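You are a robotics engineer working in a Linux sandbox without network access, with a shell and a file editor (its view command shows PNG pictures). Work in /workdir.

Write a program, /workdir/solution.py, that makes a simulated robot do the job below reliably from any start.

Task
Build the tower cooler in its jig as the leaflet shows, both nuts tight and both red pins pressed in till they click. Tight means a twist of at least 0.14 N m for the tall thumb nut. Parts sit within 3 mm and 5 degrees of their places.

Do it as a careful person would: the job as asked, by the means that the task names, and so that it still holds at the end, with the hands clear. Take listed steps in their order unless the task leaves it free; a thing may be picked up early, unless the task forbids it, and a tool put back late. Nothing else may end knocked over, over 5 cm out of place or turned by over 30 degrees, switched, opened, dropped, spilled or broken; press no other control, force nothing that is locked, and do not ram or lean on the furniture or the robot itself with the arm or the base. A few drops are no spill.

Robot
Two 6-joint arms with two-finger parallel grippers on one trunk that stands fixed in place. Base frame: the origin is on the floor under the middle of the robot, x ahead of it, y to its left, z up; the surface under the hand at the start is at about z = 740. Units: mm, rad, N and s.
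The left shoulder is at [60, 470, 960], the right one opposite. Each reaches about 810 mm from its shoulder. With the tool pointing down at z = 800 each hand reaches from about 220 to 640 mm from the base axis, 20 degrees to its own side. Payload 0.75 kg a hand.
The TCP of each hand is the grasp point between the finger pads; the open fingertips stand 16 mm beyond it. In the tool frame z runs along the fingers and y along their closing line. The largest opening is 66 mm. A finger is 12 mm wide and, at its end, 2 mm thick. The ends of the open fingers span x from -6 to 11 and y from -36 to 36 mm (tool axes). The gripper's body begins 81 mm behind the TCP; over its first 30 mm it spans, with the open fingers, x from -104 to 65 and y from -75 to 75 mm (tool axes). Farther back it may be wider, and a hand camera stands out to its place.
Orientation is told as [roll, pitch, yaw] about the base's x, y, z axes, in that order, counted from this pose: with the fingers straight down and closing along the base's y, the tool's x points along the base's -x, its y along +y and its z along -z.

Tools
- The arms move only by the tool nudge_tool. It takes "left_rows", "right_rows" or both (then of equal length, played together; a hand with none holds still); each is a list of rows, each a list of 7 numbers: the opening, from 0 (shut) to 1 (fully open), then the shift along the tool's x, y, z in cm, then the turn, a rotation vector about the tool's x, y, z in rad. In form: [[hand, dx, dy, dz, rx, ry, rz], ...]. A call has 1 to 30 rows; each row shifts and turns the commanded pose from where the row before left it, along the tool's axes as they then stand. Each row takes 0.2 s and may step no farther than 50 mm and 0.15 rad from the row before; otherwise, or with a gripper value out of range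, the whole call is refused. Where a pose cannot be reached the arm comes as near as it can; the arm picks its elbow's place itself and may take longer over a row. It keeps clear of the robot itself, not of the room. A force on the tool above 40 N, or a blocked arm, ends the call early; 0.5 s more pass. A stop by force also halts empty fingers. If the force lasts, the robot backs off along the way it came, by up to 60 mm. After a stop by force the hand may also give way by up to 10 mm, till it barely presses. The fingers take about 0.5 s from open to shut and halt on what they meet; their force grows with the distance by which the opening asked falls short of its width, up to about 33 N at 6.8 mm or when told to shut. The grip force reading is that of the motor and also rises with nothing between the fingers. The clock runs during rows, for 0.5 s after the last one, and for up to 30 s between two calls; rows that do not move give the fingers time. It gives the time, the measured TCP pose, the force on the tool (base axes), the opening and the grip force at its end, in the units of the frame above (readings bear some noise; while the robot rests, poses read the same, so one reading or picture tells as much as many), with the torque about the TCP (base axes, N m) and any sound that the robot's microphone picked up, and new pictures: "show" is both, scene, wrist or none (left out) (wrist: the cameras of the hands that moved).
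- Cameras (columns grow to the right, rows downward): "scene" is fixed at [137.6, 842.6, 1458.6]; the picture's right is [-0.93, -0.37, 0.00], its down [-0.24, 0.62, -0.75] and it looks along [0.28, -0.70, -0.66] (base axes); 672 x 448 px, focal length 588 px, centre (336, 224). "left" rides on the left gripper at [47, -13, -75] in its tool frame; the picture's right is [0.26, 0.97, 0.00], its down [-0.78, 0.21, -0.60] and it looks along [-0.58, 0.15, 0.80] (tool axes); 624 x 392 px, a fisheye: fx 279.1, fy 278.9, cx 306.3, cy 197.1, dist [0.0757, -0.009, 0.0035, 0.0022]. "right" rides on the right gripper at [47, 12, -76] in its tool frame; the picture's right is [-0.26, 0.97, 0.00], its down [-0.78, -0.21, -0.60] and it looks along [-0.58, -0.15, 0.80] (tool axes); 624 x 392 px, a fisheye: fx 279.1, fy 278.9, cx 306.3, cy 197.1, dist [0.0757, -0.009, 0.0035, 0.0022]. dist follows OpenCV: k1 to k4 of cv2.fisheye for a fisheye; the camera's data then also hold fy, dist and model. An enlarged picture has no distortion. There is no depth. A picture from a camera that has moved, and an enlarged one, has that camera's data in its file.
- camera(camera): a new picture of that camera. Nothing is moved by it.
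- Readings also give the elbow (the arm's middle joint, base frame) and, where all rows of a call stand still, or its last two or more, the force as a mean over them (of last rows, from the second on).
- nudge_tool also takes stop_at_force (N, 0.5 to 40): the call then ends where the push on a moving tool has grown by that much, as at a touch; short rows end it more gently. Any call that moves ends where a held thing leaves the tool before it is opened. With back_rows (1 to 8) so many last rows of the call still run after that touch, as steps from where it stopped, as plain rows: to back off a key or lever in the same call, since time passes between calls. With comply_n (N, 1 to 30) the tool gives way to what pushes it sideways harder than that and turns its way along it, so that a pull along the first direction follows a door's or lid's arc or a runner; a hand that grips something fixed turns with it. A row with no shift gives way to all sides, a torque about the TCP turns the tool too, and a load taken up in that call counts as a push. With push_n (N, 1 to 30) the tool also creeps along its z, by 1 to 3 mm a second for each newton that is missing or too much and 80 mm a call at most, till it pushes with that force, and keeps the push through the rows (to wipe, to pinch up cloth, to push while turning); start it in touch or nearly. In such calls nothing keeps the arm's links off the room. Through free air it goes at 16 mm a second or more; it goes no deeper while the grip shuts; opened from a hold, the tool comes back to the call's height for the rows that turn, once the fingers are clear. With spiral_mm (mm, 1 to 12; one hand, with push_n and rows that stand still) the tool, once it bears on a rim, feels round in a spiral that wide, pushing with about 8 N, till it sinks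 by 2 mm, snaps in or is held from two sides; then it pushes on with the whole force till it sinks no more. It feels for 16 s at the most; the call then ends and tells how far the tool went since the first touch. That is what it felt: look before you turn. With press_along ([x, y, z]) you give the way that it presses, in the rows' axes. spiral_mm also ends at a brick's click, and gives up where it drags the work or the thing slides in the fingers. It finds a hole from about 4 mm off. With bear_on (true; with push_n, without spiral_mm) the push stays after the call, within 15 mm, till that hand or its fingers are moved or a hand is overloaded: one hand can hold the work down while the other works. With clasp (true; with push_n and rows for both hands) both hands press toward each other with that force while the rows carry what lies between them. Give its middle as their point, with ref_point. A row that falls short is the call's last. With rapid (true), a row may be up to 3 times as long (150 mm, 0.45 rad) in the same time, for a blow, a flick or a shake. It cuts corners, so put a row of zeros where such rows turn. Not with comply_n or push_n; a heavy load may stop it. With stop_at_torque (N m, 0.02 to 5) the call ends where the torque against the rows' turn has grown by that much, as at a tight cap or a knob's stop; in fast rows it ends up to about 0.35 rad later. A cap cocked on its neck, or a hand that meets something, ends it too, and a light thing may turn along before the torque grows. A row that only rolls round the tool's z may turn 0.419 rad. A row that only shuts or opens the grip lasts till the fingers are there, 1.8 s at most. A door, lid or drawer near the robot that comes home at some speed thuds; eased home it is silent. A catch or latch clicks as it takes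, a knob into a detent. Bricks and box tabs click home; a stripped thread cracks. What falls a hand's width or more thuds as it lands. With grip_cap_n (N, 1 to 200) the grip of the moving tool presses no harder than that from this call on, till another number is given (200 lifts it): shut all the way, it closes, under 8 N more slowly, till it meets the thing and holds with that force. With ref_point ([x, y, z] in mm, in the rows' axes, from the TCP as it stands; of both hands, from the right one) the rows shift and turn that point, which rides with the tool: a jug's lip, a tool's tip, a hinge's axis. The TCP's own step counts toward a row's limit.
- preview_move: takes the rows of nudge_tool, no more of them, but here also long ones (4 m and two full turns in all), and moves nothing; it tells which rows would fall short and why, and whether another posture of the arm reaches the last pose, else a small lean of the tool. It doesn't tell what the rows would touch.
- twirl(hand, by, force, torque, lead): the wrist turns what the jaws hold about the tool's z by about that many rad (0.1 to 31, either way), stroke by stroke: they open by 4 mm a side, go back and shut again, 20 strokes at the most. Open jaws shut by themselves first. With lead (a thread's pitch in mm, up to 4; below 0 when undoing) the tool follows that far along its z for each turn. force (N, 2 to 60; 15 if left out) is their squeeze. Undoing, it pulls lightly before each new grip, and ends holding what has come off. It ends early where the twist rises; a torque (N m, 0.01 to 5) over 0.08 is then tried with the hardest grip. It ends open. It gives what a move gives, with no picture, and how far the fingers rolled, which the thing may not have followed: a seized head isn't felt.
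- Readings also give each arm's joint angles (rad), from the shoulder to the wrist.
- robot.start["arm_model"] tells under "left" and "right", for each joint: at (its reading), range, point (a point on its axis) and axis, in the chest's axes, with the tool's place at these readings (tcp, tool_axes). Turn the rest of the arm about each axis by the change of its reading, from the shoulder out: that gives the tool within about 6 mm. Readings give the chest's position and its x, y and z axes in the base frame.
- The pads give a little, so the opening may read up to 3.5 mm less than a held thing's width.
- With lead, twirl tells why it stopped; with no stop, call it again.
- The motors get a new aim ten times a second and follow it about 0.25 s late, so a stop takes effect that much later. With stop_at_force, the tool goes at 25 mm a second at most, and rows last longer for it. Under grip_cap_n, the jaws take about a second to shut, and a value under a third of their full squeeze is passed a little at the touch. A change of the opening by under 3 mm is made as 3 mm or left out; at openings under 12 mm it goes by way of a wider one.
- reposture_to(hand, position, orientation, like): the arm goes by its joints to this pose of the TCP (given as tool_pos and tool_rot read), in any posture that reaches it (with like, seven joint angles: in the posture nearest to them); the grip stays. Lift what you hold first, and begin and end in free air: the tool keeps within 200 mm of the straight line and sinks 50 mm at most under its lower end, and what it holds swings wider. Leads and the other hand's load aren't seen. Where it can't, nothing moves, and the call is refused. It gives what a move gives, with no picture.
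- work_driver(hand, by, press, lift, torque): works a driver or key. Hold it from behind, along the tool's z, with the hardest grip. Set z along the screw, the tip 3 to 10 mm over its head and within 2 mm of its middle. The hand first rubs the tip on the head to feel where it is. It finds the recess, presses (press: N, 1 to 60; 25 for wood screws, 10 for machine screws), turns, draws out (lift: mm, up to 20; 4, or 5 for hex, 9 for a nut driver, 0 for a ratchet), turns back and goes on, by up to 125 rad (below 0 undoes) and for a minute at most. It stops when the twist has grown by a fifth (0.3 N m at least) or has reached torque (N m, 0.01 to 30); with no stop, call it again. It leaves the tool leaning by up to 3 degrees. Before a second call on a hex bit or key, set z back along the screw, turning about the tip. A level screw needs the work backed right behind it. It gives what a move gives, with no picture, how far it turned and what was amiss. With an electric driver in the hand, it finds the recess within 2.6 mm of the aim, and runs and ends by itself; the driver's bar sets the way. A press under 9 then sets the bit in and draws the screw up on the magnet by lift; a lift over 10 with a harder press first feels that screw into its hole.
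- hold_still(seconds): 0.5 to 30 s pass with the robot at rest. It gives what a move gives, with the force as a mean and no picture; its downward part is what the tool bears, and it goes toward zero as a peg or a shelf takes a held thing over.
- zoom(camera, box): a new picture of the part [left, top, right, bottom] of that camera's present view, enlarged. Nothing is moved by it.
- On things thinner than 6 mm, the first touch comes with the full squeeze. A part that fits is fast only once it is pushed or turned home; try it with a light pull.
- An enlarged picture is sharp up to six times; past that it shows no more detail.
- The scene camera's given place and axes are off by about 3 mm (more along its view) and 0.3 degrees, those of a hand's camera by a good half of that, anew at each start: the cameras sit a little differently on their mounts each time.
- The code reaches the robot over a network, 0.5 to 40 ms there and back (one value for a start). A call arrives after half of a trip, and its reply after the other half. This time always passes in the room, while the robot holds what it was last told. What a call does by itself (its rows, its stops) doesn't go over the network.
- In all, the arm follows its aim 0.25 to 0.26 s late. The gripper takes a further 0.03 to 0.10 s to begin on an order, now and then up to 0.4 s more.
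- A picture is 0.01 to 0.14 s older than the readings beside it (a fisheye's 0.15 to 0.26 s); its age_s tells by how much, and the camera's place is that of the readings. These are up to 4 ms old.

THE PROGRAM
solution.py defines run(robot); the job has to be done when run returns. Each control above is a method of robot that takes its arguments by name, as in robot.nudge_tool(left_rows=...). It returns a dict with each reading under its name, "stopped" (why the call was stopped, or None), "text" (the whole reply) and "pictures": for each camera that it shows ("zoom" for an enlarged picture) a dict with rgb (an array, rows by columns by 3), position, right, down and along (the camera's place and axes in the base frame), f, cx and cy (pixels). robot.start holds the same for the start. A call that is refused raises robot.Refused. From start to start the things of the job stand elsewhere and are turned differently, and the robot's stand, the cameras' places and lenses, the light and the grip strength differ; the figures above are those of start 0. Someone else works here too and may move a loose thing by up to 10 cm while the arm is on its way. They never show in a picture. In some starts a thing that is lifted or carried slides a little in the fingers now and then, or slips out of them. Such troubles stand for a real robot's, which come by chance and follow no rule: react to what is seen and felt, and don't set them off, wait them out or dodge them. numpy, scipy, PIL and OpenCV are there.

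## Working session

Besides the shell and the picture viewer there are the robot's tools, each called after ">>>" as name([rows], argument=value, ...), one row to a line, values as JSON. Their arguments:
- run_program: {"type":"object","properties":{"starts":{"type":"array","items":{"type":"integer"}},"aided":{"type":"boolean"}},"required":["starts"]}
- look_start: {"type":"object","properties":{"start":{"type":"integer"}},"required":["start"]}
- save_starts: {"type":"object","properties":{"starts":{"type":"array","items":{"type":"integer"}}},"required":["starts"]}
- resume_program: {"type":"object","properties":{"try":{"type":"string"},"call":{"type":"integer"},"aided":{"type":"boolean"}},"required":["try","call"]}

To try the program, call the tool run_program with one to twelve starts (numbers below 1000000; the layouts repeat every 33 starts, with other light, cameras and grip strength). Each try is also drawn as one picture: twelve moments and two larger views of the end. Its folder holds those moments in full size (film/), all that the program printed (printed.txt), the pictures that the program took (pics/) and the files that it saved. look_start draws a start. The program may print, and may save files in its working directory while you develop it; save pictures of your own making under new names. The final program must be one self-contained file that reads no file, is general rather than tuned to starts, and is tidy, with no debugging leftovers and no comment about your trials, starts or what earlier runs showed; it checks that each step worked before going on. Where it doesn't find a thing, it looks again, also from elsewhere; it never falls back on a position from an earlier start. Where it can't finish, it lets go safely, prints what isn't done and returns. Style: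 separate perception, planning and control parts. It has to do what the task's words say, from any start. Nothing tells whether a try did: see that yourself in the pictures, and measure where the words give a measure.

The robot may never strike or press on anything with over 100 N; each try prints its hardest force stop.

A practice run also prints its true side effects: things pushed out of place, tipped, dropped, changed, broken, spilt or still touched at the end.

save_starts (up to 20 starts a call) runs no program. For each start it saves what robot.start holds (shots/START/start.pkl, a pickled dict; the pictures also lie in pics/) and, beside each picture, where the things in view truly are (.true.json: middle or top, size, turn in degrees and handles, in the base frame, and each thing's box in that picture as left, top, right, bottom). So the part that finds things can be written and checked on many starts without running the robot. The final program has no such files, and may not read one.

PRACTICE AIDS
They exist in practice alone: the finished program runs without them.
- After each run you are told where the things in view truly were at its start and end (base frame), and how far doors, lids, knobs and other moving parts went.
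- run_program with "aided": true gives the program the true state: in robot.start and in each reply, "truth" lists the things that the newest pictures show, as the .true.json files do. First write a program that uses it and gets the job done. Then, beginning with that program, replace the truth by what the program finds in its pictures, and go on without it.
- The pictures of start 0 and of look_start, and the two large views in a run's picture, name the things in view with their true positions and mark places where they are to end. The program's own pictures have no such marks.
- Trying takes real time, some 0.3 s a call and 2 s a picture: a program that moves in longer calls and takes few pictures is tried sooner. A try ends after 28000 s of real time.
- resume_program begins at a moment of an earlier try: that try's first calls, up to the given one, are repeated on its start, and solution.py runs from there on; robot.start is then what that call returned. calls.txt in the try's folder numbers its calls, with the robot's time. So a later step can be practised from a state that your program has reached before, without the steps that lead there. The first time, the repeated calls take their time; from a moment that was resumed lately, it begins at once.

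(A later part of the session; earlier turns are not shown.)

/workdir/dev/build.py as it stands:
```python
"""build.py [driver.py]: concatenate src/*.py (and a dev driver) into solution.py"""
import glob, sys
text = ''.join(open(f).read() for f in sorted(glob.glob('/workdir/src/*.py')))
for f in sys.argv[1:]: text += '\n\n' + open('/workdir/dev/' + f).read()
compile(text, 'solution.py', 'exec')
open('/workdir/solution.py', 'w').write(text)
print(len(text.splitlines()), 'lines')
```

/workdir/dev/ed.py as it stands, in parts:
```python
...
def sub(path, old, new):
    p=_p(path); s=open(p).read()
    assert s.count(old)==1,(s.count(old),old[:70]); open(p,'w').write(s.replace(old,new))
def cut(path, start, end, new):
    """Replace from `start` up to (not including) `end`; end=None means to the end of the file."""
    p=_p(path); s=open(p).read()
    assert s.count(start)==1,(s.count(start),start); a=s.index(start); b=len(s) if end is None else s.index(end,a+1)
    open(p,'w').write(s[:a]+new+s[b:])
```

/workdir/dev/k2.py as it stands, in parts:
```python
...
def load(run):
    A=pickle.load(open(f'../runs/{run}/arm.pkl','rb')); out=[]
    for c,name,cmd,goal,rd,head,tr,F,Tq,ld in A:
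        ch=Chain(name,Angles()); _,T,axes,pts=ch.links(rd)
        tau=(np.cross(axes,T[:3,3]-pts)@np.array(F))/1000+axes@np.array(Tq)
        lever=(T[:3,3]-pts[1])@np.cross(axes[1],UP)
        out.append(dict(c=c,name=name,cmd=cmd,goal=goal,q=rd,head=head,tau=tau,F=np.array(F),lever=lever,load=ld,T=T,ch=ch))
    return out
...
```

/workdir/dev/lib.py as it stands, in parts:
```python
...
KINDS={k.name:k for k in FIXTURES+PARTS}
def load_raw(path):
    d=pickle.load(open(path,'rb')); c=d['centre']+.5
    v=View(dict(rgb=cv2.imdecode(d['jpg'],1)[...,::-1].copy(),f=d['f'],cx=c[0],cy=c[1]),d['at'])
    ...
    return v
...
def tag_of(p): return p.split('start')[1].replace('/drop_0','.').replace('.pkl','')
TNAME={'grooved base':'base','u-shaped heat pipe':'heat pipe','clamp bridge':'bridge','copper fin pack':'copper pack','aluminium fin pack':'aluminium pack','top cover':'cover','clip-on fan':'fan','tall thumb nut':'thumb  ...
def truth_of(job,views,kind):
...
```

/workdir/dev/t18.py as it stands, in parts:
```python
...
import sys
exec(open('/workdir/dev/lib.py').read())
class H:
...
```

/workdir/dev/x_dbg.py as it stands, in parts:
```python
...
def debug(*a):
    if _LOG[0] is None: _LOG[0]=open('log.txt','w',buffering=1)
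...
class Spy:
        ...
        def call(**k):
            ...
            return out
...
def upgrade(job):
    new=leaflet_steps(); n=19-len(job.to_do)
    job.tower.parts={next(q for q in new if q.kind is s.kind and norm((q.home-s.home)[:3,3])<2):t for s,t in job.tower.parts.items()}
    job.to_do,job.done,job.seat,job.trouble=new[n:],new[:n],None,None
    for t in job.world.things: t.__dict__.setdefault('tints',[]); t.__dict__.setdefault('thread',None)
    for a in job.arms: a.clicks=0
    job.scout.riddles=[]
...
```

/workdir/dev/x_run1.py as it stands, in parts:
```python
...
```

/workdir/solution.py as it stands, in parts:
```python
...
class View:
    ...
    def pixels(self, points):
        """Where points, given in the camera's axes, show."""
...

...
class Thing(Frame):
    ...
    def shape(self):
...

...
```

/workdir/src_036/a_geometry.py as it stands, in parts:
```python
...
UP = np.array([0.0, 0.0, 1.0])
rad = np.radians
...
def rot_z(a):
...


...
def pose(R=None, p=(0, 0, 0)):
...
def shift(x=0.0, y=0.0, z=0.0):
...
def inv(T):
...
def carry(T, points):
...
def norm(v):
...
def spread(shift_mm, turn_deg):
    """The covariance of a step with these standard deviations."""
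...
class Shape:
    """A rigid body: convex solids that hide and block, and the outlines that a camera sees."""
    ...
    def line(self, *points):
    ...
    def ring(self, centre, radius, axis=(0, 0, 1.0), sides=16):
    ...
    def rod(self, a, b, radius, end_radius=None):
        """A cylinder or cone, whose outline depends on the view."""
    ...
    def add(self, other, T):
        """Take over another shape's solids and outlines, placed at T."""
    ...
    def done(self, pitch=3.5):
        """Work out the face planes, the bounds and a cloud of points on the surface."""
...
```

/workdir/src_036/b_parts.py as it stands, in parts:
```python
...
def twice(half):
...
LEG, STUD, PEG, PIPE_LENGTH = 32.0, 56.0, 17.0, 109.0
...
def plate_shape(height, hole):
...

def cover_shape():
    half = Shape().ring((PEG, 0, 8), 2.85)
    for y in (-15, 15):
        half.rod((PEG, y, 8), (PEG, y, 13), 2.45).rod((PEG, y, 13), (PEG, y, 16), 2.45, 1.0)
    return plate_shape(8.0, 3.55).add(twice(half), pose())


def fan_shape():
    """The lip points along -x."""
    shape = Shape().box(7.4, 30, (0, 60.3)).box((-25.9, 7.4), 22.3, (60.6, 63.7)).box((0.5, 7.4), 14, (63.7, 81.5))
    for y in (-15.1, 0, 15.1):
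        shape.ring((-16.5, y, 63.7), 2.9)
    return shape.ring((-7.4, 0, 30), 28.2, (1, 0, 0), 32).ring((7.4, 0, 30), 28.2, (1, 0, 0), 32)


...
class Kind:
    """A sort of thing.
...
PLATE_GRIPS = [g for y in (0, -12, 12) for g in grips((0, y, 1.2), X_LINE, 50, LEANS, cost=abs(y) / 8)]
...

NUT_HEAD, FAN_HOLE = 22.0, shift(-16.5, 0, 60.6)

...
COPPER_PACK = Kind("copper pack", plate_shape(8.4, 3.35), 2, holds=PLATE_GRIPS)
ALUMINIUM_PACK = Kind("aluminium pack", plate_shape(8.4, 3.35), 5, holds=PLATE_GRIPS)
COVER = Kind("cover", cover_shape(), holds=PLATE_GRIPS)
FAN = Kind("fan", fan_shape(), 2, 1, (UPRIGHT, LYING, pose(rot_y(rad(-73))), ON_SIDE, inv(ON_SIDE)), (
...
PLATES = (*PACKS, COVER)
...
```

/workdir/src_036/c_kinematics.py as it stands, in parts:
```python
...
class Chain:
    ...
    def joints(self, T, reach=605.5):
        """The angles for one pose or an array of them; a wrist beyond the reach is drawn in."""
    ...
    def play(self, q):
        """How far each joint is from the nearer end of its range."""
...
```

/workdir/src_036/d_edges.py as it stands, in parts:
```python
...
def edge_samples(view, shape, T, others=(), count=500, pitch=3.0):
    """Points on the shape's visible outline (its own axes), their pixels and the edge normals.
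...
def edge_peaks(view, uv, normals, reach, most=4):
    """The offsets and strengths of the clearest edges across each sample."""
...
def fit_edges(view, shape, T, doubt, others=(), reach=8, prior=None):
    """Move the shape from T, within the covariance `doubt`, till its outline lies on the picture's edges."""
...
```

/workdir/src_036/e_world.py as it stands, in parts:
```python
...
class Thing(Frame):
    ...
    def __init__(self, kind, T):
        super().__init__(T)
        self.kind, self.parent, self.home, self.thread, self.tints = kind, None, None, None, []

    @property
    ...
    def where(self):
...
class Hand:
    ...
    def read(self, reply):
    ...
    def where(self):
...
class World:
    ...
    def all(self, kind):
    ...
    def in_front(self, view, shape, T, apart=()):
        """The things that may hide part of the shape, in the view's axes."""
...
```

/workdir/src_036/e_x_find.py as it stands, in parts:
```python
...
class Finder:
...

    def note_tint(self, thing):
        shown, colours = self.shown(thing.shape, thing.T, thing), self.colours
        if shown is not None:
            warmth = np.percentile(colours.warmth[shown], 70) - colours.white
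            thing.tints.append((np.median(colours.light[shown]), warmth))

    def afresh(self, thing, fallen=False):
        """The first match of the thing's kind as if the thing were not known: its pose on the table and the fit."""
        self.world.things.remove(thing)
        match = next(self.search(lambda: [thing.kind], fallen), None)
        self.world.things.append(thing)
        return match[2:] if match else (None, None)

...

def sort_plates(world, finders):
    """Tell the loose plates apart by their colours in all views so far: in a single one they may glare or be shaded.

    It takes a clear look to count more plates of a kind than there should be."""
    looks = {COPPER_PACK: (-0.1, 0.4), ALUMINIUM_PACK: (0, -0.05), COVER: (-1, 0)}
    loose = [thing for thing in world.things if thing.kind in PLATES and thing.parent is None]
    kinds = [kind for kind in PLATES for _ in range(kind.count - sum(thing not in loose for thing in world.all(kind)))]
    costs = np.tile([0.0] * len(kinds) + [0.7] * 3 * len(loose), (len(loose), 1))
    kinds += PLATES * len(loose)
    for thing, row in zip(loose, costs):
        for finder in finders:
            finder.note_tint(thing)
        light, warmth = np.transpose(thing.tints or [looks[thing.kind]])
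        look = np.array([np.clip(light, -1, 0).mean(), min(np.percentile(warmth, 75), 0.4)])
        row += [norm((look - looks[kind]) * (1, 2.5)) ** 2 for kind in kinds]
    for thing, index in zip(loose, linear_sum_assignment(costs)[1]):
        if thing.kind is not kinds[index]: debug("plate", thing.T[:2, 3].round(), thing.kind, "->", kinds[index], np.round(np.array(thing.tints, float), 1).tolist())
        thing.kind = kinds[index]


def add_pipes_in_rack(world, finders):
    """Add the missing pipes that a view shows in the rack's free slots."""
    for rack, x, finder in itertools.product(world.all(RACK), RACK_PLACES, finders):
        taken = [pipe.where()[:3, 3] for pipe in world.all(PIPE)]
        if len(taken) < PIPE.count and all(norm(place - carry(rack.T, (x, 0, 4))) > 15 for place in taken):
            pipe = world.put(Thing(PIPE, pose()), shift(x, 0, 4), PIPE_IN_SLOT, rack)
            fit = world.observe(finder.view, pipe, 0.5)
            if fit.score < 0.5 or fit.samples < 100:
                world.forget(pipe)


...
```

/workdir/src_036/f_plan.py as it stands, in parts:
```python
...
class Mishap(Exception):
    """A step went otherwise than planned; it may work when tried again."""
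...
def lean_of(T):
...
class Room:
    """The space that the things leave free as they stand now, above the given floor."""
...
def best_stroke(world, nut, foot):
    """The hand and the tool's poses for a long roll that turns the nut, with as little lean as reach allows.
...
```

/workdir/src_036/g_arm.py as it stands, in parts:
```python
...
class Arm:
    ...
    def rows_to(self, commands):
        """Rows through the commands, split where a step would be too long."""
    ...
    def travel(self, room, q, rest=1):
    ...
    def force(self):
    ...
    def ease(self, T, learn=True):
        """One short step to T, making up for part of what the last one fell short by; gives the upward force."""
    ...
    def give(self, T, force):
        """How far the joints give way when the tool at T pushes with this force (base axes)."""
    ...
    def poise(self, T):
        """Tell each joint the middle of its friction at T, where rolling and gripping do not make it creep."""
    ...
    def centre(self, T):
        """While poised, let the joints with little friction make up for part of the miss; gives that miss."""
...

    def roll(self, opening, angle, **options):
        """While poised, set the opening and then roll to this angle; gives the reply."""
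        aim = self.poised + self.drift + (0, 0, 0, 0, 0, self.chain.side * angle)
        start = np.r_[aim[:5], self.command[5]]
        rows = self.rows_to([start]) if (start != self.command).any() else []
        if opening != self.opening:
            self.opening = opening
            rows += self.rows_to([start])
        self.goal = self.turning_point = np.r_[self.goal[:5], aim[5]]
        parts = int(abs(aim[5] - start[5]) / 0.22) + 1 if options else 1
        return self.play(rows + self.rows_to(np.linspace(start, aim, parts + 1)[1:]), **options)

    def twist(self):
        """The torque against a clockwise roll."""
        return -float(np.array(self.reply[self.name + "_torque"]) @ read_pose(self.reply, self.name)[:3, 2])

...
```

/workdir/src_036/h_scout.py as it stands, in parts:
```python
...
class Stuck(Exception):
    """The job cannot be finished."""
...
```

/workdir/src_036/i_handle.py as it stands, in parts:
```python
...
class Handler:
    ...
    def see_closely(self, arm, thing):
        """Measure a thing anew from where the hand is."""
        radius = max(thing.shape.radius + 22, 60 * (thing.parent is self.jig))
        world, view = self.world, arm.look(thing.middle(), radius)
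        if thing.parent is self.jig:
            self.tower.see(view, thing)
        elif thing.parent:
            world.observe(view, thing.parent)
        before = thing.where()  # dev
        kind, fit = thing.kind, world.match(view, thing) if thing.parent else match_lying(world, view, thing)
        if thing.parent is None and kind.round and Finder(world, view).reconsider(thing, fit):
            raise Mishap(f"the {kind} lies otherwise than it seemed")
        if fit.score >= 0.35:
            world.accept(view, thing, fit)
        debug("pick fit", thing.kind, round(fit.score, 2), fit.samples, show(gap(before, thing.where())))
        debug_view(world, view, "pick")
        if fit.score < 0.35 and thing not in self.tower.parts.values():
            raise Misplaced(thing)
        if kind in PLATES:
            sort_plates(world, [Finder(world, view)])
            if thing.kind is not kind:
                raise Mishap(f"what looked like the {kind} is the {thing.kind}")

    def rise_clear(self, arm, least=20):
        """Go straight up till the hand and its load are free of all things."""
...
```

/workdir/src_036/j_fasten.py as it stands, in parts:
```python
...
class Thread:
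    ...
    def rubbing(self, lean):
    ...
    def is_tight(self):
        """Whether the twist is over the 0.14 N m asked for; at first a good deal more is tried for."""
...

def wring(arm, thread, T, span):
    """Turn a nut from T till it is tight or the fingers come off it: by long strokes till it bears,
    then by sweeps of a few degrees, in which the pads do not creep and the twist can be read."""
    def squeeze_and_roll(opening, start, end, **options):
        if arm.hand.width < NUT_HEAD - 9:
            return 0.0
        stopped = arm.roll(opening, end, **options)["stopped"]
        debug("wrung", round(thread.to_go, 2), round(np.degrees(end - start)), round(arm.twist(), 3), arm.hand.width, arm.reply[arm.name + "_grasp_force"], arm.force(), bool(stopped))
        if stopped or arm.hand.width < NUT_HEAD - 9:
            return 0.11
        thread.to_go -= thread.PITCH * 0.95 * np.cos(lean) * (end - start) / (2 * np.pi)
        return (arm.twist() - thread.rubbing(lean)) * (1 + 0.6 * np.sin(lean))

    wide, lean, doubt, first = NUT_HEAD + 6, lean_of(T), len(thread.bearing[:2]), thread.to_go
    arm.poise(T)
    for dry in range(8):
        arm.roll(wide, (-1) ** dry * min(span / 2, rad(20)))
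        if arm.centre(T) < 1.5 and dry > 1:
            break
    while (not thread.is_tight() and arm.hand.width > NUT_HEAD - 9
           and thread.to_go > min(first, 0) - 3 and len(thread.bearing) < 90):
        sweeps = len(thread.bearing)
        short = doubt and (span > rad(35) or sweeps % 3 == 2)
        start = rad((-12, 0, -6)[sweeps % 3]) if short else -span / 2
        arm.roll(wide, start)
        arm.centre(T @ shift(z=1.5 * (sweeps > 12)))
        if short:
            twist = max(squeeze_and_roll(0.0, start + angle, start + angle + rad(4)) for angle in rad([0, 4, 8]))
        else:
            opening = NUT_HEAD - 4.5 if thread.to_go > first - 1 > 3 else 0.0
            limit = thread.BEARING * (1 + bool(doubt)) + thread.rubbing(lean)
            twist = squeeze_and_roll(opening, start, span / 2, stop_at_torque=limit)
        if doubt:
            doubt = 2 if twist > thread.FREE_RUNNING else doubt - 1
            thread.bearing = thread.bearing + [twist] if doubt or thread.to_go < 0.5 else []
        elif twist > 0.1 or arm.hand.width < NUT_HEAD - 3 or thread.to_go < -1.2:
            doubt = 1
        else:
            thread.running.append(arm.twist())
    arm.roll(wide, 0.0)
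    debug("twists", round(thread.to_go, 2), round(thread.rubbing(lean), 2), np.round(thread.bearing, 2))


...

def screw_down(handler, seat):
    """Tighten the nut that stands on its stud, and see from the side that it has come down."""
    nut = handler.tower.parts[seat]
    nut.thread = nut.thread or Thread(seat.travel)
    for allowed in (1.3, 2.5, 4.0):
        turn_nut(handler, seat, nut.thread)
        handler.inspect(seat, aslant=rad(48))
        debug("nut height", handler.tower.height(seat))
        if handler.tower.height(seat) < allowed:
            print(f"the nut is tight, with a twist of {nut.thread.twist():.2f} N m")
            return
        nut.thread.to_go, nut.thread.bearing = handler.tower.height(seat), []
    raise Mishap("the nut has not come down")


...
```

```bash
cd /workdir/dev; cat > /tmp/e.py <<'EOF'
from ed import *
cut('b_parts','def cover_shape():','def fan_shape():','''def pegs_shape():
    """What the cover has and a pack has not."""
    half = Shape().ring((PEG, 0, 8), 2.85)
    for y in (-15, 15):
        half.rod((PEG, y, 8), (PEG, y, 13), 2.45).rod((PEG, y, 13), (PEG, y, 16), 2.45, 1.0)
    return twice(half)


''')
sub('b_parts','COVER = Kind("cover", cover_shape(), holds=PLATE_GRIPS)','COVER = Kind("cover", plate_shape(8.0, 3.55).add(pegs_shape(), pose()), holds=PLATE_GRIPS)')
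sub('b_parts','''NUT_HEAD, FAN_HOLE = 22.0, shift(-16.5, 0, 60.6)''','''NUT_HEAD, FAN_HOLE, PEGS = 22.0, shift(-16.5, 0, 60.6), pegs_shape().done(3.5)''')
sub('e_world','''        self.kind, self.parent, self.home, self.thread, self.tints = kind, None, None, None, []
''','''        self.kind, self.parent, self.home, self.thread = kind, None, None, None
        self.tints, self.pegs = [], []
''')
cut('e_x_find','    def note_tint(self, thing):','    def afresh(self','''    def note_look(self, plate):
        """Note the plate's tint in this view, and how clearly the cover's pegs show on it."""
        view, colours, shown = self.view, self.colours, self.shown(plate.shape, plate.T, plate)
        if shown is not None:
            warmth = np.percentile(colours.warmth[shown], 70) - colours.white
            plate.tints.append((np.median(colours.light[shown]), warmth))
            T = inv(view.at) @ plate.T
            others = self.world.in_front(view, plate.shape, T, (plate,))
            fit = fit_edges(view, plate.shape, T, spread(2, 2), others)
            _, uv, normals = edge_samples(view, PEGS, fit.T, others)
            if fit.score >= 0.45 and len(uv) >= 12:
                plate.pegs.append(edge_peaks(view, uv, normals, 2)[1].max(1).mean())

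''')
cut('e_x_find','def sort_plates(world, finders):','def add_pipes_in_rack','''def sort_plates(world, finders):
    """Tell the loose plates apart by their looks in all views so far: in a single one they may glare or be shaded.

    A look is made of lightness, warmth and pegs. It takes a clear one to count more of a kind than there should be."""
    looks = {COPPER_PACK: (-0.1, 0.4, 0.1), ALUMINIUM_PACK: (0, -0.05, 0.1), COVER: (-1, 0, 0.8)}
    loose = [thing for thing in world.things if thing.kind in PLATES and thing.parent is None]
    kinds = [kind for kind in PLATES for _ in range(kind.count - sum(thing not in loose for thing in world.all(kind)))]
    costs = np.tile([0.0] * len(kinds) + [0.7] * 3 * len(loose), (len(loose), 1))
    kinds += PLATES * len(loose)
    for thing, row in zip(loose, costs):
        for finder in finders:
            finder.note_look(thing)
        light, warmth = np.transpose(thing.tints or [looks[thing.kind][:2]])
        look = np.r_[np.clip(light, -1, 0).mean(), min(np.percentile(warmth, 75), 0.4), np.mean(thing.pegs or 0.45)]
        row += [norm((look - looks[kind]) * (1, 2.5, 2)) ** 2 for kind in kinds]
        debug("look", thing.kind, look, np.array(thing.pegs))
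    for thing, index in zip(loose, linear_sum_assignment(costs)[1]):
        if thing.kind is not kinds[index]: debug("plate", thing.T[:2, 3].round(), thing.kind, "->", kinds[index], np.round(np.array(thing.tints, float), 1).tolist())
        thing.kind = kinds[index]


''')
cut('g_arm','    def roll(self','    def twist(self','''    def roll(self, opening, angle, sink=0.0, **options):
        """While poised, set the opening, let the joints sink by so much and roll to this angle; gives the reply."""
        aim = self.poised + self.drift + (0, 0, 0, 0, 0, self.chain.side * angle)
        start = np.r_[aim[:5], self.command[5]]
        rows = self.rows_to([start]) if opening <= self.opening and (start != self.command).any() else []
        if opening != self.opening:
            self.opening = opening
            rows += self.rows_to([self.command])
        self.goal = self.turning_point = np.r_[self.goal[:5], aim[5]]
        parts = int(abs(aim[5] - start[5]) / 0.22) + 1 if options else 1
        way = np.linspace(start, aim, parts + 1) + sink
        return self.play(rows + self.rows_to(way if np.any(sink) else way[1:]), **options)

''')
cut('j_fasten','def wring(arm','def screw_down','''def wring(arm, thread, T, span):
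    """Turn a nut from T till it is tight or the fingers come off it: by long strokes till it bears,
    then by sweeps of a few degrees, in which the pads do not creep and the twist can be read.

    Its first turn is made with a gentle grip; a stretched arm, which wavers, bears down on it meanwhile."""
    def has_nut():
        return arm.hand.width > NUT_HEAD - (2.7 if arm.opening else 9)

    def squeeze_and_roll(opening, start, end, **options):
        if not has_nut():
            return 0.0
        stopped = arm.roll(opening, end, **options)["stopped"]
        debug("wrung", round(thread.to_go, 2), round(np.degrees(end - start)), round(arm.twist(), 3), arm.hand.width, arm.reply[arm.name + "_grasp_force"], arm.force(), bool(stopped), carry(inv(T), arm.hand.where()[:3, 3]))
        if stopped or not has_nut():
            return 0.11
        thread.to_go -= thread.PITCH * 0.95 * np.cos(lean) * (end - start) / (2 * np.pi)
        return (arm.twist() - thread.rubbing(lean)) * (1 + 0.6 * np.sin(lean))

    wide, lean, doubt, first = NUT_HEAD + 6, lean_of(T), len(thread.bearing[:2]), thread.to_go
    sink = arm.give(T, -UP * np.interp(arm.chain.span(T), (580, 595), (0, 10)))
    arm.poise(T)
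    for dry in range(8):
        arm.roll(wide, (-1) ** dry * min(span / 2, rad(20)))
        if arm.centre(T) < 1.5 and dry > 1:
            break
    while not thread.is_tight() and has_nut() and thread.to_go > min(first, 0) - 3 and len(thread.bearing) < 90:
        sweeps = len(thread.bearing)
        short = doubt and (span > rad(35) or sweeps % 3 == 2)
        start = rad((-12, 0, -6)[sweeps % 3]) if short else -span / 2
        arm.roll(wide, start)
        arm.centre(T @ shift(z=1.5 * (sweeps > 12)))
        if short:
            twist = max(squeeze_and_roll(0.0, start + angle, start + angle + rad(4)) for angle in rad([0, 4, 8]))
        else:
            gentle = thread.to_go > first - 1 > 3
            limit = thread.BEARING * (1 + bool(doubt)) + thread.rubbing(lean)
            opening = NUT_HEAD - 4.5 if gentle else 0.0
            twist = squeeze_and_roll(opening, start, span / 2, sink=sink * gentle, stop_at_torque=limit)
        if doubt:
            doubt = 2 if twist > thread.FREE_RUNNING else doubt - 1
            thread.bearing = thread.bearing + [twist] if doubt or thread.to_go < 0.5 else []
        elif twist > 0.1 or arm.hand.width < NUT_HEAD - 3 or thread.to_go < -1.2:
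            doubt = 1
        else:
            thread.running.append(arm.twist())
    arm.roll(wide, 0.0)
    debug("twists", round(thread.to_go, 2), round(thread.rubbing(lean), 2), np.round(thread.bearing, 2))


def turn_nut(handler, seat, thread):
    """Set the fingers round the nut, turn it till it feels tight, and take them off again."""
    world, jig, nut = handler.world, handler.jig, handler.tower.parts[seat]
    hand, tools = best_stroke(world, nut, (jig.T @ seat.home)[:3, 3])
    if hand is None:
        raise Stuck("there is no room to turn a nut")
    span = rad(5) * (len(tools) - 1)
    middle, arm = inv(jig.T) @ tools[0] @ pose(rot_z(span / 2)), handler.scout.call(hand)
    debug("screw", hand.name, np.degrees(span), np.degrees(lean_of(middle)), hand.chain.span(jig.T @ middle))
    arm.opening = NUT_HEAD + 6
    arm.travel(Room(world), arm.chain.joints(jig.T @ middle @ shift(z=-38)))
    for again in range(6):
        if handler.see_closely(arm, nut) < 0.15 and again:
            raise Mishap("the nut does not show on its stud")
        T = jig.T @ shift(*np.clip((nut.T - nut.home)[:2, 3], -1, 1)) @ middle
        for back in (26, 18, 11, 6, 2, 0):
            arm.ease(T @ shift(z=-back), back < 18)
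        wring(arm, thread, T, min(span, rad(120)))
        arm.line(T @ shift(z=-38), 60, rest=1)
        if thread.is_tight():
            return
    raise Mishap("the nut has not become tight")


''')
sub('i_handle','''        """Measure a thing anew from where the hand is."""''','''        """Measure a thing anew from where the hand is; gives how well it matches."""''')
sub('i_handle','''                raise Mishap(f"what looked like the {kind} is the {thing.kind}")
''','''                raise Mishap(f"what looked like the {kind} is the {thing.kind}")
        return fit.score
''')
EOF
PYTHONPATH=. python3 /tmp/e.py; sed -i "s/t.__dict__.setdefault('thread',None)/t.__dict__.setdefault('thread',None); t.__dict__.setdefault('pegs',[])/" x_dbg.py; cd ..; grep -n "def spread" -A4 src/a_geometry.py; grep -h "pick fit thumb" runs/03[456]*/log.txt | awk '{print $7}' | sort -n | head -20 | tr '\n' ' '; echo; grep -h wrung runs/03[456]*/log.txt | awk '$8<26 && $8>5 {print $7}' | sort -n | uniq -c | head -30
```

```text
114:def spread(shift_mm, turn_deg):
115-    """The covariance of a step with these standard deviations."""
116-    return np.diag(np.r_[np.ones(3) * shift_mm, rad(np.ones(3) * turn_deg)] ** 2)
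117-
118-
0.02 0.03 0.06 0.06 0.07 0.08 0.08 0.15 0.24 0.33 0.35 0.36 0.37 0.38 0.39 0.4 0.4 0.42 0.42 0.43 
      6 0.0
      1 10.4
      1 16.8
      1 19.8
      1 20.1
     24 20.4
     36 20.5
     80 20.6
    205 20.7
     61 20.8
    149 20.9
     42 21.0
    191 21.1
     58 21.2
     58 21.3
     49 21.4
     74 21.5
     16 21.6
     20 21.7
     19 21.8
      7 21.9
      5 22.0
      2 22.1
```

```bash
cd /workdir; rm -f resume.txt; python3 dev/build.py x_dbg.py x_run1.py && python3 dev/names.py && python3 -c "import ast;ast.parse(open('solution.py').read())"; cat > /tmp/p2.py <<'EOF'
exec(open('/workdir/dev/lib.py').read())
import glob
rows=[]
for f in sorted(glob.glob('/workdir/runs/036_start*/raw/*_pick*.pkl')):
    d=pickle.load(open(f,'rb'))
    if not any(KINDS[n] in PLATES for n,T,p in d['things']): continue
    v=load_raw(f)
    for k,T,p in v.things:
        if k not in PLATES or (v.at@T)[2,3]>750: continue
        m=carry(T,k.shape.middle)
        if m[2]<30 or norm(v.pixels(m)-v.size/2)>90: continue
        fit=fit_edges(v,k.shape,T,spread(2,2),[])
        _,uv,n=edge_samples(v,PEGS,fit.T,[])
        if fit.score>=.45 and len(uv)>=12: rows.append((k.name,round(float(edge_peaks(v,uv,n,2)[1].max(1).mean()),2),f[14:]))
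for k in PLATES:
    a=np.array([r[1] for r in rows if r[0]==k.name]); print(k,len(a),np.percentile(a,[0,5,50,95,100]))
print(sorted(r for r in rows if r[0]=='aluminium pack')[-3:])
EOF
python3 /tmp/p2.py
```

```text
3270 lines
once: ['__getattr__', '__repr__', 'persistent_id', 'persistent_load', 'reducer_override']
attr? ['append', 'min']
copper pack 23 [0.01 0.01 0.04 0.14 0.19]
aluminium pack 71 [0.   0.   0.02 0.08 0.96]
cover 13 [0.66 0.76 0.89 0.96 0.98]
[('aluminium pack', 0.1, '036_start142/raw/0798_pick8.pkl'), ('aluminium pack', 0.13, '036_start133/raw/0536_pick9.pkl'), ('aluminium pack', 0.96, '036_start100/raw/0671_pick2.pkl')]
```

>>> run_program(starts=[115,181,214,247,100,140,150,151])

```text
start 115: the program ran to its end; ended at 1439 s after 1100 calls; force stops 1, the hardest at 40 N; side effects: none; picture: runs/038_start115/film.png
truly, at the start (base frame, mm): grooved base middle [377.0, -148.0, 755.0], turned -25.0 degrees; u-shaped heat pipe middle [543.0, -200.0, 799.0], turned -90.0 degrees; u-shaped heat pipe middle [581.0, -200.0, 799.0], turned -90.0 degrees; u-shaped heat pipe middle [617.0, -200.0, 799.0], turned -90.0 degrees; clamp bridge middle [406.0, 19.0, 758.0], turned -3.0 degrees; copper fin pack middle [596.0, 316.0, 744.0], turned 86.0 degrees; copper fin pack middle [341.0, 206.0, 744.0], turned -164.0 degrees; aluminium fin pack middle [342.0, 52.0, 744.0], turned 96.0 degrees; aluminium fin pack middle [620.0, 120.0, 744.0], turned 105.0 degrees; aluminium fin pack middle [699.0, 381.0, 744.0], turned 161.0 degrees; aluminium fin pack middle [528.0, 192.0, 744.0], turned -94.0 degrees; aluminium fin pack middle [443.0, 192.0, 744.0], turned 74.0 degrees; top cover middle [407.0, 360.0, 748.0], turned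 -179.0 degrees; clip-on fan middle [459.0, -280.0, 781.0], turned 115.0 degrees; clip-on fan middle [475.0, -376.0, 781.0], turned -47.0 degrees; tall thumb nut middle [361.0, -511.0, 751.0], turned -17.0 degrees
truly, at the end (base frame, mm): grooved base middle [510.0, 0.0, 763.0], turned -90.0 degrees; u-shaped heat pipe middle [526.0, 0.0, 811.0], turned -90.0 degrees; u-shaped heat pipe middle [494.0, 0.0, 811.0], turned -90.0 degrees; u-shaped heat pipe middle [510.0, 0.0, 811.0], turned -90.0 degrees; clamp bridge middle [510.0, -1.0, 770.0], turned -90.0 degrees; copper fin pack middle [510.0, -1.0, 801.0], turned 90.0 degrees; copper fin pack middle [510.0, -1.0, 792.0], turned -90.0 degrees; aluminium fin pack middle [510.0, -1.0, 835.0], turned 90.0 degrees; aluminium fin pack middle [509.0, -1.0, 844.0], turned 90.0 degrees; aluminium fin pack middle [510.0, -1.0, 826.0], turned 90.0 degrees; aluminium fin pack middle [510.0, -1.0, 818.0], turned -90.0 degrees; aluminium fin pack middle [510.0, -1.0, 809.0], turned -90.0 degrees; top cover middle [509.0, 0.0, 856.0], turned -90.0 degrees; clip-on fan middle [534.0, 0.0, 837.0], turned 90.0 degrees; clip-on fan middle [485.0, 0.0, 837.0], turned -90.0 degrees; tall thumb nut middle [454.0, 0.0, 784.0], turned 144.0 degrees
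the nut is tight, with a twist of 0.29 N m
the left arm was stopped: stopped in row 5 (left hand): the force on the tool passed its limit at 40 N (the readings are from after the stop); the commanded pose is now the measured one; trying again
the nut is tight, with a twist of 0.21 N m
the red pin does not sit in its place; trying again
the pin has clicked
the red pin would not go into its seat; trying again
the pin has clicked

start 181: the program ran to its end; ended at 1528 s after 1141 calls; force stops 1, the hardest at 40 N; side effects: none; picture: runs/038_start181/film.png
truly, at the start (base frame, mm): grooved base middle [377.0, -148.0, 755.0], turned -25.0 degrees; u-shaped heat pipe middle [543.0, -200.0, 799.0], turned -90.0 degrees; u-shaped heat pipe middle [581.0, -200.0, 799.0], turned -90.0 degrees; u-shaped heat pipe middle [617.0, -200.0, 799.0], turned -90.0 degrees; clamp bridge middle [406.0, 19.0, 758.0], turned -3.0 degrees; copper fin pack middle [596.0, 316.0, 744.0], turned 86.0 degrees; copper fin pack middle [341.0, 206.0, 744.0], turned -164.0 degrees; aluminium fin pack middle [342.0, 52.0, 744.0], turned 96.0 degrees; aluminium fin pack middle [620.0, 120.0, 744.0], turned 105.0 degrees; aluminium fin pack middle [699.0, 381.0, 744.0], turned 161.0 degrees; aluminium fin pack middle [528.0, 192.0, 744.0], turned -94.0 degrees; aluminium fin pack middle [443.0, 192.0, 744.0], turned 74.0 degrees; top cover middle [407.0, 360.0, 748.0], turned -179.0 degrees; clip-on fan middle [459.0, -280.0, 781.0], turned 115.0 degrees; clip-on fan middle [475.0, -376.0, 781.0], turned -47.0 degrees; tall thumb nut middle [361.0, -511.0, 751.0], turned -17.0 degrees
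truly, at the end (base frame, mm): grooved base middle [510.0, 0.0, 763.0], turned -90.0 degrees; u-shaped heat pipe middle [527.0, 0.0, 811.0], turned -90.0 degrees; u-shaped heat pipe middle [495.0, 0.0, 811.0], turned -90.0 degrees; u-shaped heat pipe middle [511.0, 0.0, 811.0], turned -90.0 degrees; clamp bridge middle [510.0, -1.0, 770.0], turned -90.0 degrees; copper fin pack middle [511.0, 0.0, 801.0], turned 90.0 degrees; copper fin pack middle [511.0, 0.0, 792.0], turned -90.0 degrees; aluminium fin pack middle [511.0, 0.0, 835.0], turned 90.0 degrees; aluminium fin pack middle [512.0, 0.0, 844.0], turned 90.0 degrees; aluminium fin pack middle [511.0, 0.0, 826.0], turned 90.0 degrees; aluminium fin pack middle [511.0, 0.0, 818.0], turned -90.0 degrees; aluminium fin pack middle [511.0, 0.0, 809.0], turned -90.0 degrees; top cover middle [511.0, 0.0, 856.0], turned -90.0 degrees; clip-on fan middle [535.0, 0.0, 837.0], turned 90.0 degrees; clip-on fan middle [487.0, 1.0, 837.0], turned -90.0 degrees; tall thumb nut middle [454.0, 0.0, 784.0], turned 122.0 degrees
the nut is tight, with a twist of 0.24 N m
the thumb nut slipped out of the right hand; trying again
the left arm was stopped: stopped in row 5 (left hand): the force on the tool passed its limit at 40 N (the readings are from after the stop); the commanded pose is now the measured one; trying again
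the nut is tight, with a twist of 0.23 N m
the copper pack slipped out of the left hand; trying again
the copper pack slipped out of the left hand; trying again
the aluminium pack slipped out of the left hand; trying again
the aluminium pack slipped out of the left hand; trying again
the fan would not go into its seat; trying again
the pin has not clicked; trying again
the pin has clicked
the pin has not clicked; trying again
the pin has clicked

start 214: the program ran to its end; ended at 1351 s after 817 calls; force stops 1, the hardest at 40 N; side effects: none; picture: runs/038_start214/film.png
truly, at the start (base frame, mm): grooved base middle [377.0, -148.0, 755.0], turned -25.0 degrees; u-shaped heat pipe middle [543.0, -200.0, 799.0], turned -90.0 degrees; u-shaped heat pipe middle [581.0, -200.0, 799.0], turned -90.0 degrees; u-shaped heat pipe middle [617.0, -200.0, 799.0], turned -90.0 degrees; clamp bridge middle [406.0, 19.0, 758.0], turned -3.0 degrees; copper fin pack middle [596.0, 316.0, 744.0], turned 86.0 degrees; copper fin pack middle [341.0, 206.0, 744.0], turned -164.0 degrees; aluminium fin pack middle [342.0, 52.0, 744.0], turned 96.0 degrees; aluminium fin pack middle [620.0, 120.0, 744.0], turned 105.0 degrees; aluminium fin pack middle [699.0, 381.0, 744.0], turned 161.0 degrees; aluminium fin pack middle [528.0, 192.0, 744.0], turned -94.0 degrees; aluminium fin pack middle [443.0, 191.0, 744.0], turned 74.0 degrees; top cover middle [407.0, 360.0, 748.0], turned -179.0 degrees; clip-on fan middle [459.0, -280.0, 781.0], turned 115.0 degrees; clip-on fan middle [475.0, -376.0, 781.0], turned -47.0 degrees; tall thumb nut middle [361.0, -511.0, 751.0], turned -17.0 degrees
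truly, at the end (base frame, mm): grooved base middle [526.0, 0.0, 768.0], turned -91.0 degrees; u-shaped heat pipe middle [591.0, -1.0, 754.0], turned -91.0 degrees; u-shaped heat pipe middle [510.0, 0.0, 814.0], turned -90.0 degrees; u-shaped heat pipe middle [526.0, -1.0, 815.0], turned -90.0 degrees; clamp bridge middle [525.0, 0.0, 774.0], turned -91.0 degrees; copper fin pack middle [596.0, 316.0, 744.0], turned 86.0 degrees; copper fin pack middle [341.0, 206.0, 744.0], turned -164.0 degrees; aluminium fin pack middle [342.0, 52.0, 744.0], turned 96.0 degrees; aluminium fin pack middle [620.0, 120.0, 744.0], turned 105.0 degrees; aluminium fin pack middle [699.0, 381.0, 744.0], turned 161.0 degrees; aluminium fin pack middle [528.0, 192.0, 744.0], turned -94.0 degrees; aluminium fin pack middle [443.0, 191.0, 744.0], turned 74.0 degrees; top cover middle [407.0, 360.0, 748.0], turned -179.0 degrees; clip-on fan middle [459.0, -280.0, 781.0], turned 115.0 degrees; clip-on fan middle [475.0, -376.0, 781.0], turned -47.0 degrees; tall thumb nut middle [468.0, 1.0, 785.0], turned 134.0 degrees
the nut is tight, with a twist of 0.23 N m
the thumb nut would not go into its seat; trying again
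the thumb nut lies otherwise than it seemed; trying again
the thumb nut is not where it was; trying again
the left arm was stopped: stopped in row 5 (left hand): the force on the tool passed its limit at 40 N (the readings are from after the stop); the commanded pose is now the measured one; trying again
the thumb nut is not where it was; trying again
the thumb nut seems to be out of reach; trying again
max() iterable argument is empty; trying again
the thumb nut seems to be out of reach; trying again
the thumb nut seems to be out of reach; trying again
the thumb nut seems to be out of reach; trying again
Stuck('the thumb nut seems to be out of reach') at step 6

start 247: the program ran to its end; ended at 1303 s after 987 calls; force stops 0; side effects: none; picture: runs/038_start247/film.png
truly, at the start (base frame, mm): grooved base middle [377.0, -148.0, 755.0], turned -25.0 degrees; u-shaped heat pipe middle [543.0, -200.0, 799.0], turned -90.0 degrees; u-shaped heat pipe middle [581.0, -200.0, 799.0], turned -90.0 degrees; u-shaped heat pipe middle [617.0, -200.0, 799.0], turned -90.0 degrees; clamp bridge middle [406.0, 19.0, 758.0], turned -3.0 degrees; copper fin pack middle [596.0, 316.0, 744.0], turned 86.0 degrees; copper fin pack middle [341.0, 206.0, 744.0], turned -164.0 degrees; aluminium fin pack middle [342.0, 52.0, 744.0], turned 96.0 degrees; aluminium fin pack middle [620.0, 120.0, 744.0], turned 105.0 degrees; aluminium fin pack middle [699.0, 381.0, 744.0], turned 161.0 degrees; aluminium fin pack middle [528.0, 192.0, 744.0], turned -94.0 degrees; aluminium fin pack middle [443.0, 191.0, 744.0], turned 74.0 degrees; top cover middle [407.0, 360.0, 748.0], turned -179.0 degrees; clip-on fan middle [459.0, -280.0, 781.0], turned 115.0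 degrees; clip-on fan middle [475.0, -376.0, 781.0], turned -47.0 degrees; tall thumb nut middle [361.0, -511.0, 751.0], turned -17.0 degrees
truly, at the end (base frame, mm): grooved base middle [510.0, 0.0, 763.0], turned -90.0 degrees; u-shaped heat pipe middle [526.0, 0.0, 811.0], turned -90.0 degrees; u-shaped heat pipe middle [494.0, 0.0, 811.0], turned -90.0 degrees; u-shaped heat pipe middle [510.0, 0.0, 811.0], turned -90.0 degrees; clamp bridge middle [510.0, 0.0, 770.0], turned -90.0 degrees; copper fin pack middle [511.0, 1.0, 801.0], turned 90.0 degrees; copper fin pack middle [511.0, 1.0, 792.0], turned -90.0 degrees; aluminium fin pack middle [511.0, 1.0, 835.0], turned 90.0 degrees; aluminium fin pack middle [511.0, 1.0, 844.0], turned 90.0 degrees; aluminium fin pack middle [510.0, 1.0, 826.0], turned 90.0 degrees; aluminium fin pack middle [510.0, 1.0, 818.0], turned -90.0 degrees; aluminium fin pack middle [511.0, 1.0, 809.0], turned -90.0 degrees; top cover middle [511.0, 1.0, 856.0], turned -90.0 degrees; clip-on fan middle [535.0, 1.0, 837.0], turned 90.0 degrees; clip-on fan middle [487.0, 1.0, 837.0], turned -90.0 degrees; tall thumb nut middle [454.0, 0.0, 784.0], turned 112.0 degrees
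the thumb nut would not go into its seat; trying again
the nut is tight, with a twist of 0.24 N m
the nut is tight, with a twist of 0.22 N m
the pin has not clicked; trying again
the pin has clicked
the pin has clicked

start 100: the program ran to its end; ended at 1209 s after 924 calls; force stops 0; side effects: none; picture: runs/038_start100/film.png
truly, at the start (base frame, mm): grooved base middle [289.0, -195.0, 755.0], turned -3.0 degrees; u-shaped heat pipe middle [493.0, -300.0, 799.0], turned -90.0 degrees; u-shaped heat pipe middle [531.0, -300.0, 799.0], turned -90.0 degrees; u-shaped heat pipe middle [567.0, -300.0, 799.0], turned -90.0 degrees; clamp bridge middle [315.0, -365.0, 758.0], turned 145.0 degrees; copper fin pack middle [438.0, 250.0, 744.0], turned -63.0 degrees; copper fin pack middle [349.0, 41.0, 744.0], turned 127.0 degrees; aluminium fin pack middle [321.0, 248.0, 744.0], turned 11.0 degrees; aluminium fin pack middle [650.0, 198.0, 744.0], turned 143.0 degrees; aluminium fin pack middle [583.0, 29.0, 744.0], turned 38.0 degrees; aluminium fin pack middle [480.0, 78.0, 744.0], turned 78.0 degrees; aluminium fin pack middle [617.0, -99.0, 744.0], turned 99.0 degrees; top cover middle [593.0, 351.0, 748.0], turned -63.0 degrees; clip-on fan middle [466.0, -579.0, 781.0], turned 67.0 degrees; clip-on fan middle [695.0, -503.0, 781.0], turned -107.0 degrees; tall thumb nut middle [403.0, -221.0, 751.0], turned -96.0 degrees
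truly, at the end (base frame, mm): grooved base middle [460.0, -100.0, 763.0], turned -91.0 degrees; u-shaped heat pipe middle [443.0, -100.0, 811.0], turned -90.0 degrees; u-shaped heat pipe middle [459.0, -100.0, 811.0], turned -90.0 degrees; u-shaped heat pipe middle [475.0, -100.0, 811.0], turned 90.0 degrees; clamp bridge middle [460.0, -101.0, 770.0], turned 89.0 degrees; copper fin pack middle [459.0, -100.0, 801.0], turned 90.0 degrees; copper fin pack middle [460.0, -100.0, 792.0], turned 90.0 degrees; aluminium fin pack middle [459.0, -100.0, 818.0], turned 90.0 degrees; aluminium fin pack middle [459.0, -100.0, 844.0], turned 90.0 degrees; aluminium fin pack middle [459.0, -100.0, 809.0], turned 90.0 degrees; aluminium fin pack middle [459.0, -100.0, 835.0], turned 90.0 degrees; aluminium fin pack middle [459.0, -100.0, 826.0], turned 90.0 degrees; top cover middle [459.0, -100.0, 856.0], turned -90.0 degrees; clip-on fan middle [483.0, -100.0, 837.0], turned 90.0 degrees; clip-on fan middle [434.0, -100.0, 837.0], turned -90.0 degrees; tall thumb nut middle [516.0, -100.0, 784.0], turned -179.0 degrees
the nut is tight, with a twist of 0.29 N m
the nut is tight, with a twist of 0.25 N m
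the copper pack is not where it was; trying again
the pin has clicked
the pin has clicked

start 140: the program ran to its end; ended at 1379 s after 1047 calls; force stops 0; side effects: none; picture: runs/038_start140/film.png
truly, at the start (base frame, mm): grooved base middle [428.0, -306.0, 755.0], turned 55.0 degrees; u-shaped heat pipe middle [543.0, -350.0, 799.0], turned -90.0 degrees; u-shaped heat pipe middle [581.0, -350.0, 799.0], turned -90.0 degrees; u-shaped heat pipe middle [617.0, -350.0, 799.0], turned -90.0 degrees; clamp bridge middle [322.0, -191.0, 758.0], turned -180.0 degrees; copper fin pack middle [677.0, -117.0, 744.0], turned -87.0 degrees; copper fin pack middle [356.0, -52.0, 744.0], turned -73.0 degrees; aluminium fin pack middle [318.0, 155.0, 744.0], turned 96.0 degrees; aluminium fin pack middle [457.0, 278.0, 744.0], turned 32.0 degrees; aluminium fin pack middle [410.0, 147.0, 744.0], turned -75.0 degrees; aluminium fin pack middle [509.0, 143.0, 744.0], turned 82.0 degrees; aluminium fin pack middle [543.0, 11.0, 744.0], turned 91.0 degrees; top cover middle [625.0, 110.0, 748.0], turned 101.0 degrees; clip-on fan middle [385.0, -416.0, 781.0], turned 3.0 degrees; clip-on fan middle [396.0, -598.0, 781.0], turned 47.0 degrees; tall thumb nut middle [475.0, -29.0, 751.0], turned -126.0 degrees
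truly, at the end (base frame, mm): grooved base middle [510.0, -150.0, 763.0], turned 90.0 degrees; u-shaped heat pipe middle [494.0, -150.0, 811.0], turned -90.0 degrees; u-shaped heat pipe middle [510.0, -150.0, 811.0], turned -90.0 degrees; u-shaped heat pipe middle [526.0, -150.0, 811.0], turned -90.0 degrees; clamp bridge middle [510.0, -150.0, 770.0], turned 90.0 degrees; copper fin pack middle [510.0, -150.0, 792.0], turned 90.0 degrees; copper fin pack middle [510.0, -150.0, 801.0], turned 90.0 degrees; aluminium fin pack middle [509.0, -150.0, 818.0], turned 90.0 degrees; aluminium fin pack middle [509.0, -150.0, 844.0], turned 90.0 degrees; aluminium fin pack middle [509.0, -150.0, 826.0], turned 90.0 degrees; aluminium fin pack middle [509.0, -150.0, 835.0], turned 90.0 degrees; aluminium fin pack middle [509.0, -150.0, 809.0], turned 90.0 degrees; top cover middle [509.0, -151.0, 856.0], turned 90.0 degrees; clip-on fan middle [485.0, -151.0, 837.0], turned -90.0 degrees; clip-on fan middle [534.0, -151.0, 837.0], turned 90.0 degrees; tall thumb nut middle [454.0, -150.0, 784.0], turned 127.0 degrees
the thumb nut lies otherwise than it seemed; trying again
the nut is tight, with a twist of 0.23 N m
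the nut is tight, with a twist of 0.17 N m
the cover slipped out of the right hand; trying again
the pin has clicked
the pin has clicked

start 150: the program ran to its end; ended at 1137 s after 857 calls; force stops 0; side effects: none; picture: runs/038_start150/film.png
truly, at the start (base frame, mm): grooved base middle [352.0, -131.0, 755.0], turned 69.0 degrees; u-shaped heat pipe middle [493.0, -150.0, 799.0], turned -90.0 degrees; u-shaped heat pipe middle [531.0, -150.0, 799.0], turned -90.0 degrees; u-shaped heat pipe middle [567.0, -150.0, 799.0], turned -90.0 degrees; clamp bridge middle [631.0, -80.0, 758.0], turned 4.0 degrees; copper fin pack middle [600.0, 184.0, 744.0], turned -168.0 degrees; copper fin pack middle [331.0, 148.0, 744.0], turned 41.0 degrees; aluminium fin pack middle [321.0, 445.0, 744.0], turned 22.0 degrees; aluminium fin pack middle [295.0, -23.0, 744.0], turned -54.0 degrees; aluminium fin pack middle [359.0, 297.0, 744.0], turned -20.0 degrees; aluminium fin pack middle [593.0, 323.0, 744.0], turned -106.0 degrees; aluminium fin pack middle [485.0, 266.0, 744.0], turned -124.0 degrees; top cover middle [664.0, 470.0, 748.0], turned -5.0 degrees; clip-on fan middle [383.0, -234.0, 781.0], turned 3.0 degrees; clip-on fan middle [726.0, -313.0, 781.0], turned 36.0 degrees; tall thumb nut middle [573.0, -30.0, 751.0], turned 21.0 degrees
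truly, at the end (base frame, mm): grooved base middle [460.0, 50.0, 763.0], turned -90.0 degrees; u-shaped heat pipe middle [476.0, 50.0, 811.0], turned -90.0 degrees; u-shaped heat pipe middle [444.0, 50.0, 811.0], turned -90.0 degrees; u-shaped heat pipe middle [460.0, 50.0, 811.0], turned -90.0 degrees; clamp bridge middle [460.0, 50.0, 770.0], turned 90.0 degrees; copper fin pack middle [460.0, 50.0, 801.0], turned 90.0 degrees; copper fin pack middle [460.0, 50.0, 792.0], turned 90.0 degrees; aluminium fin pack middle [460.0, 50.0, 826.0], turned 90.0 degrees; aluminium fin pack middle [460.0, 50.0, 835.0], turned -90.0 degrees; aluminium fin pack middle [460.0, 50.0, 818.0], turned 90.0 degrees; aluminium fin pack middle [459.0, 49.0, 844.0], turned 90.0 degrees; aluminium fin pack middle [460.0, 50.0, 809.0], turned 90.0 degrees; top cover middle [460.0, 49.0, 856.0], turned -90.0 degrees; clip-on fan middle [435.0, 49.0, 837.0], turned -90.0 degrees; clip-on fan middle [484.0, 49.0, 837.0], turned 90.0 degrees; tall thumb nut middle [516.0, 50.0, 784.0], turned -133.0 degrees
the nut is tight, with a twist of 0.25 N m
the nut is tight, with a twist of 0.24 N m
the pin has clicked
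the pin has clicked

start 151: the program ran to its end; ended at 1165 s after 901 calls; force stops 0; side effects: none; picture: runs/038_start151/film.png
truly, at the start (base frame, mm): grooved base middle [310.0, -160.0, 755.0], turned 67.0 degrees; u-shaped heat pipe middle [443.0, -200.0, 799.0], turned -90.0 degrees; u-shaped heat pipe middle [481.0, -200.0, 799.0], turned -90.0 degrees; u-shaped heat pipe middle [517.0, -200.0, 799.0], turned -90.0 degrees; clamp bridge middle [296.0, -304.0, 758.0], turned -5.0 degrees; copper fin pack middle [390.0, 440.0, 744.0], turned 165.0 degrees; copper fin pack middle [253.0, 208.0, 744.0], turned 2.0 degrees; aluminium fin pack middle [553.0, 299.0, 744.0], turned -165.0 degrees; aluminium fin pack middle [549.0, 54.0, 744.0], turned 98.0 degrees; aluminium fin pack middle [396.0, 295.0, 744.0], turned 99.0 degrees; aluminium fin pack middle [263.0, 63.0, 744.0], turned 117.0 degrees; aluminium fin pack middle [506.0, 151.0, 744.0], turned 2.0 degrees; top cover middle [261.0, 423.0, 748.0], turned 29.0 degrees; clip-on fan middle [370.0, -511.0, 781.0], turned 133.0 degrees; clip-on fan middle [431.0, -404.0, 781.0], turned -155.0 degrees; tall thumb nut middle [238.0, -379.0, 751.0], turned -167.0 degrees
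truly, at the end (base frame, mm): grooved base middle [410.0, 0.0, 763.0], turned 89.0 degrees; u-shaped heat pipe middle [394.0, 0.0, 811.0], turned -90.0 degrees; clamp bridge middle [410.0, 0.0, 770.0], turned -91.0 degrees; copper fin pack middle [411.0, 1.0, 792.0], turned -90.0 degrees; copper fin pack middle [411.0, 1.0, 801.0], turned 90.0 degrees; aluminium fin pack middle [410.0, 1.0, 826.0], turned 90.0 degrees; aluminium fin pack middle [410.0, 1.0, 844.0], turned 90.0 degrees; aluminium fin pack middle [410.0, 1.0, 835.0], turned -90.0 degrees; aluminium fin pack middle [411.0, 1.0, 809.0], turned -90.0 degrees; aluminium fin pack middle [410.0, 1.0, 818.0], turned -90.0 degrees; top cover middle [411.0, 1.0, 856.0], turned 90.0 degrees; clip-on fan middle [435.0, 0.0, 837.0], turned 90.0 degrees; clip-on fan middle [386.0, 1.0, 837.0], turned -90.0 degrees; tall thumb nut middle [354.0, 0.0, 784.0], turned 144.0 degrees; tall thumb nut middle [466.0, -1.0, 784.0], turned -79.0 degrees; push pin middle [428.0, 0.0, 862.0], turned 179.0 degrees
the nut is tight, with a twist of 0.27 N m
the nut is tight, with a twist of 0.23 N m
the fan slipped out of the right hand; trying again
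the pin has clicked
the pin has clicked
```

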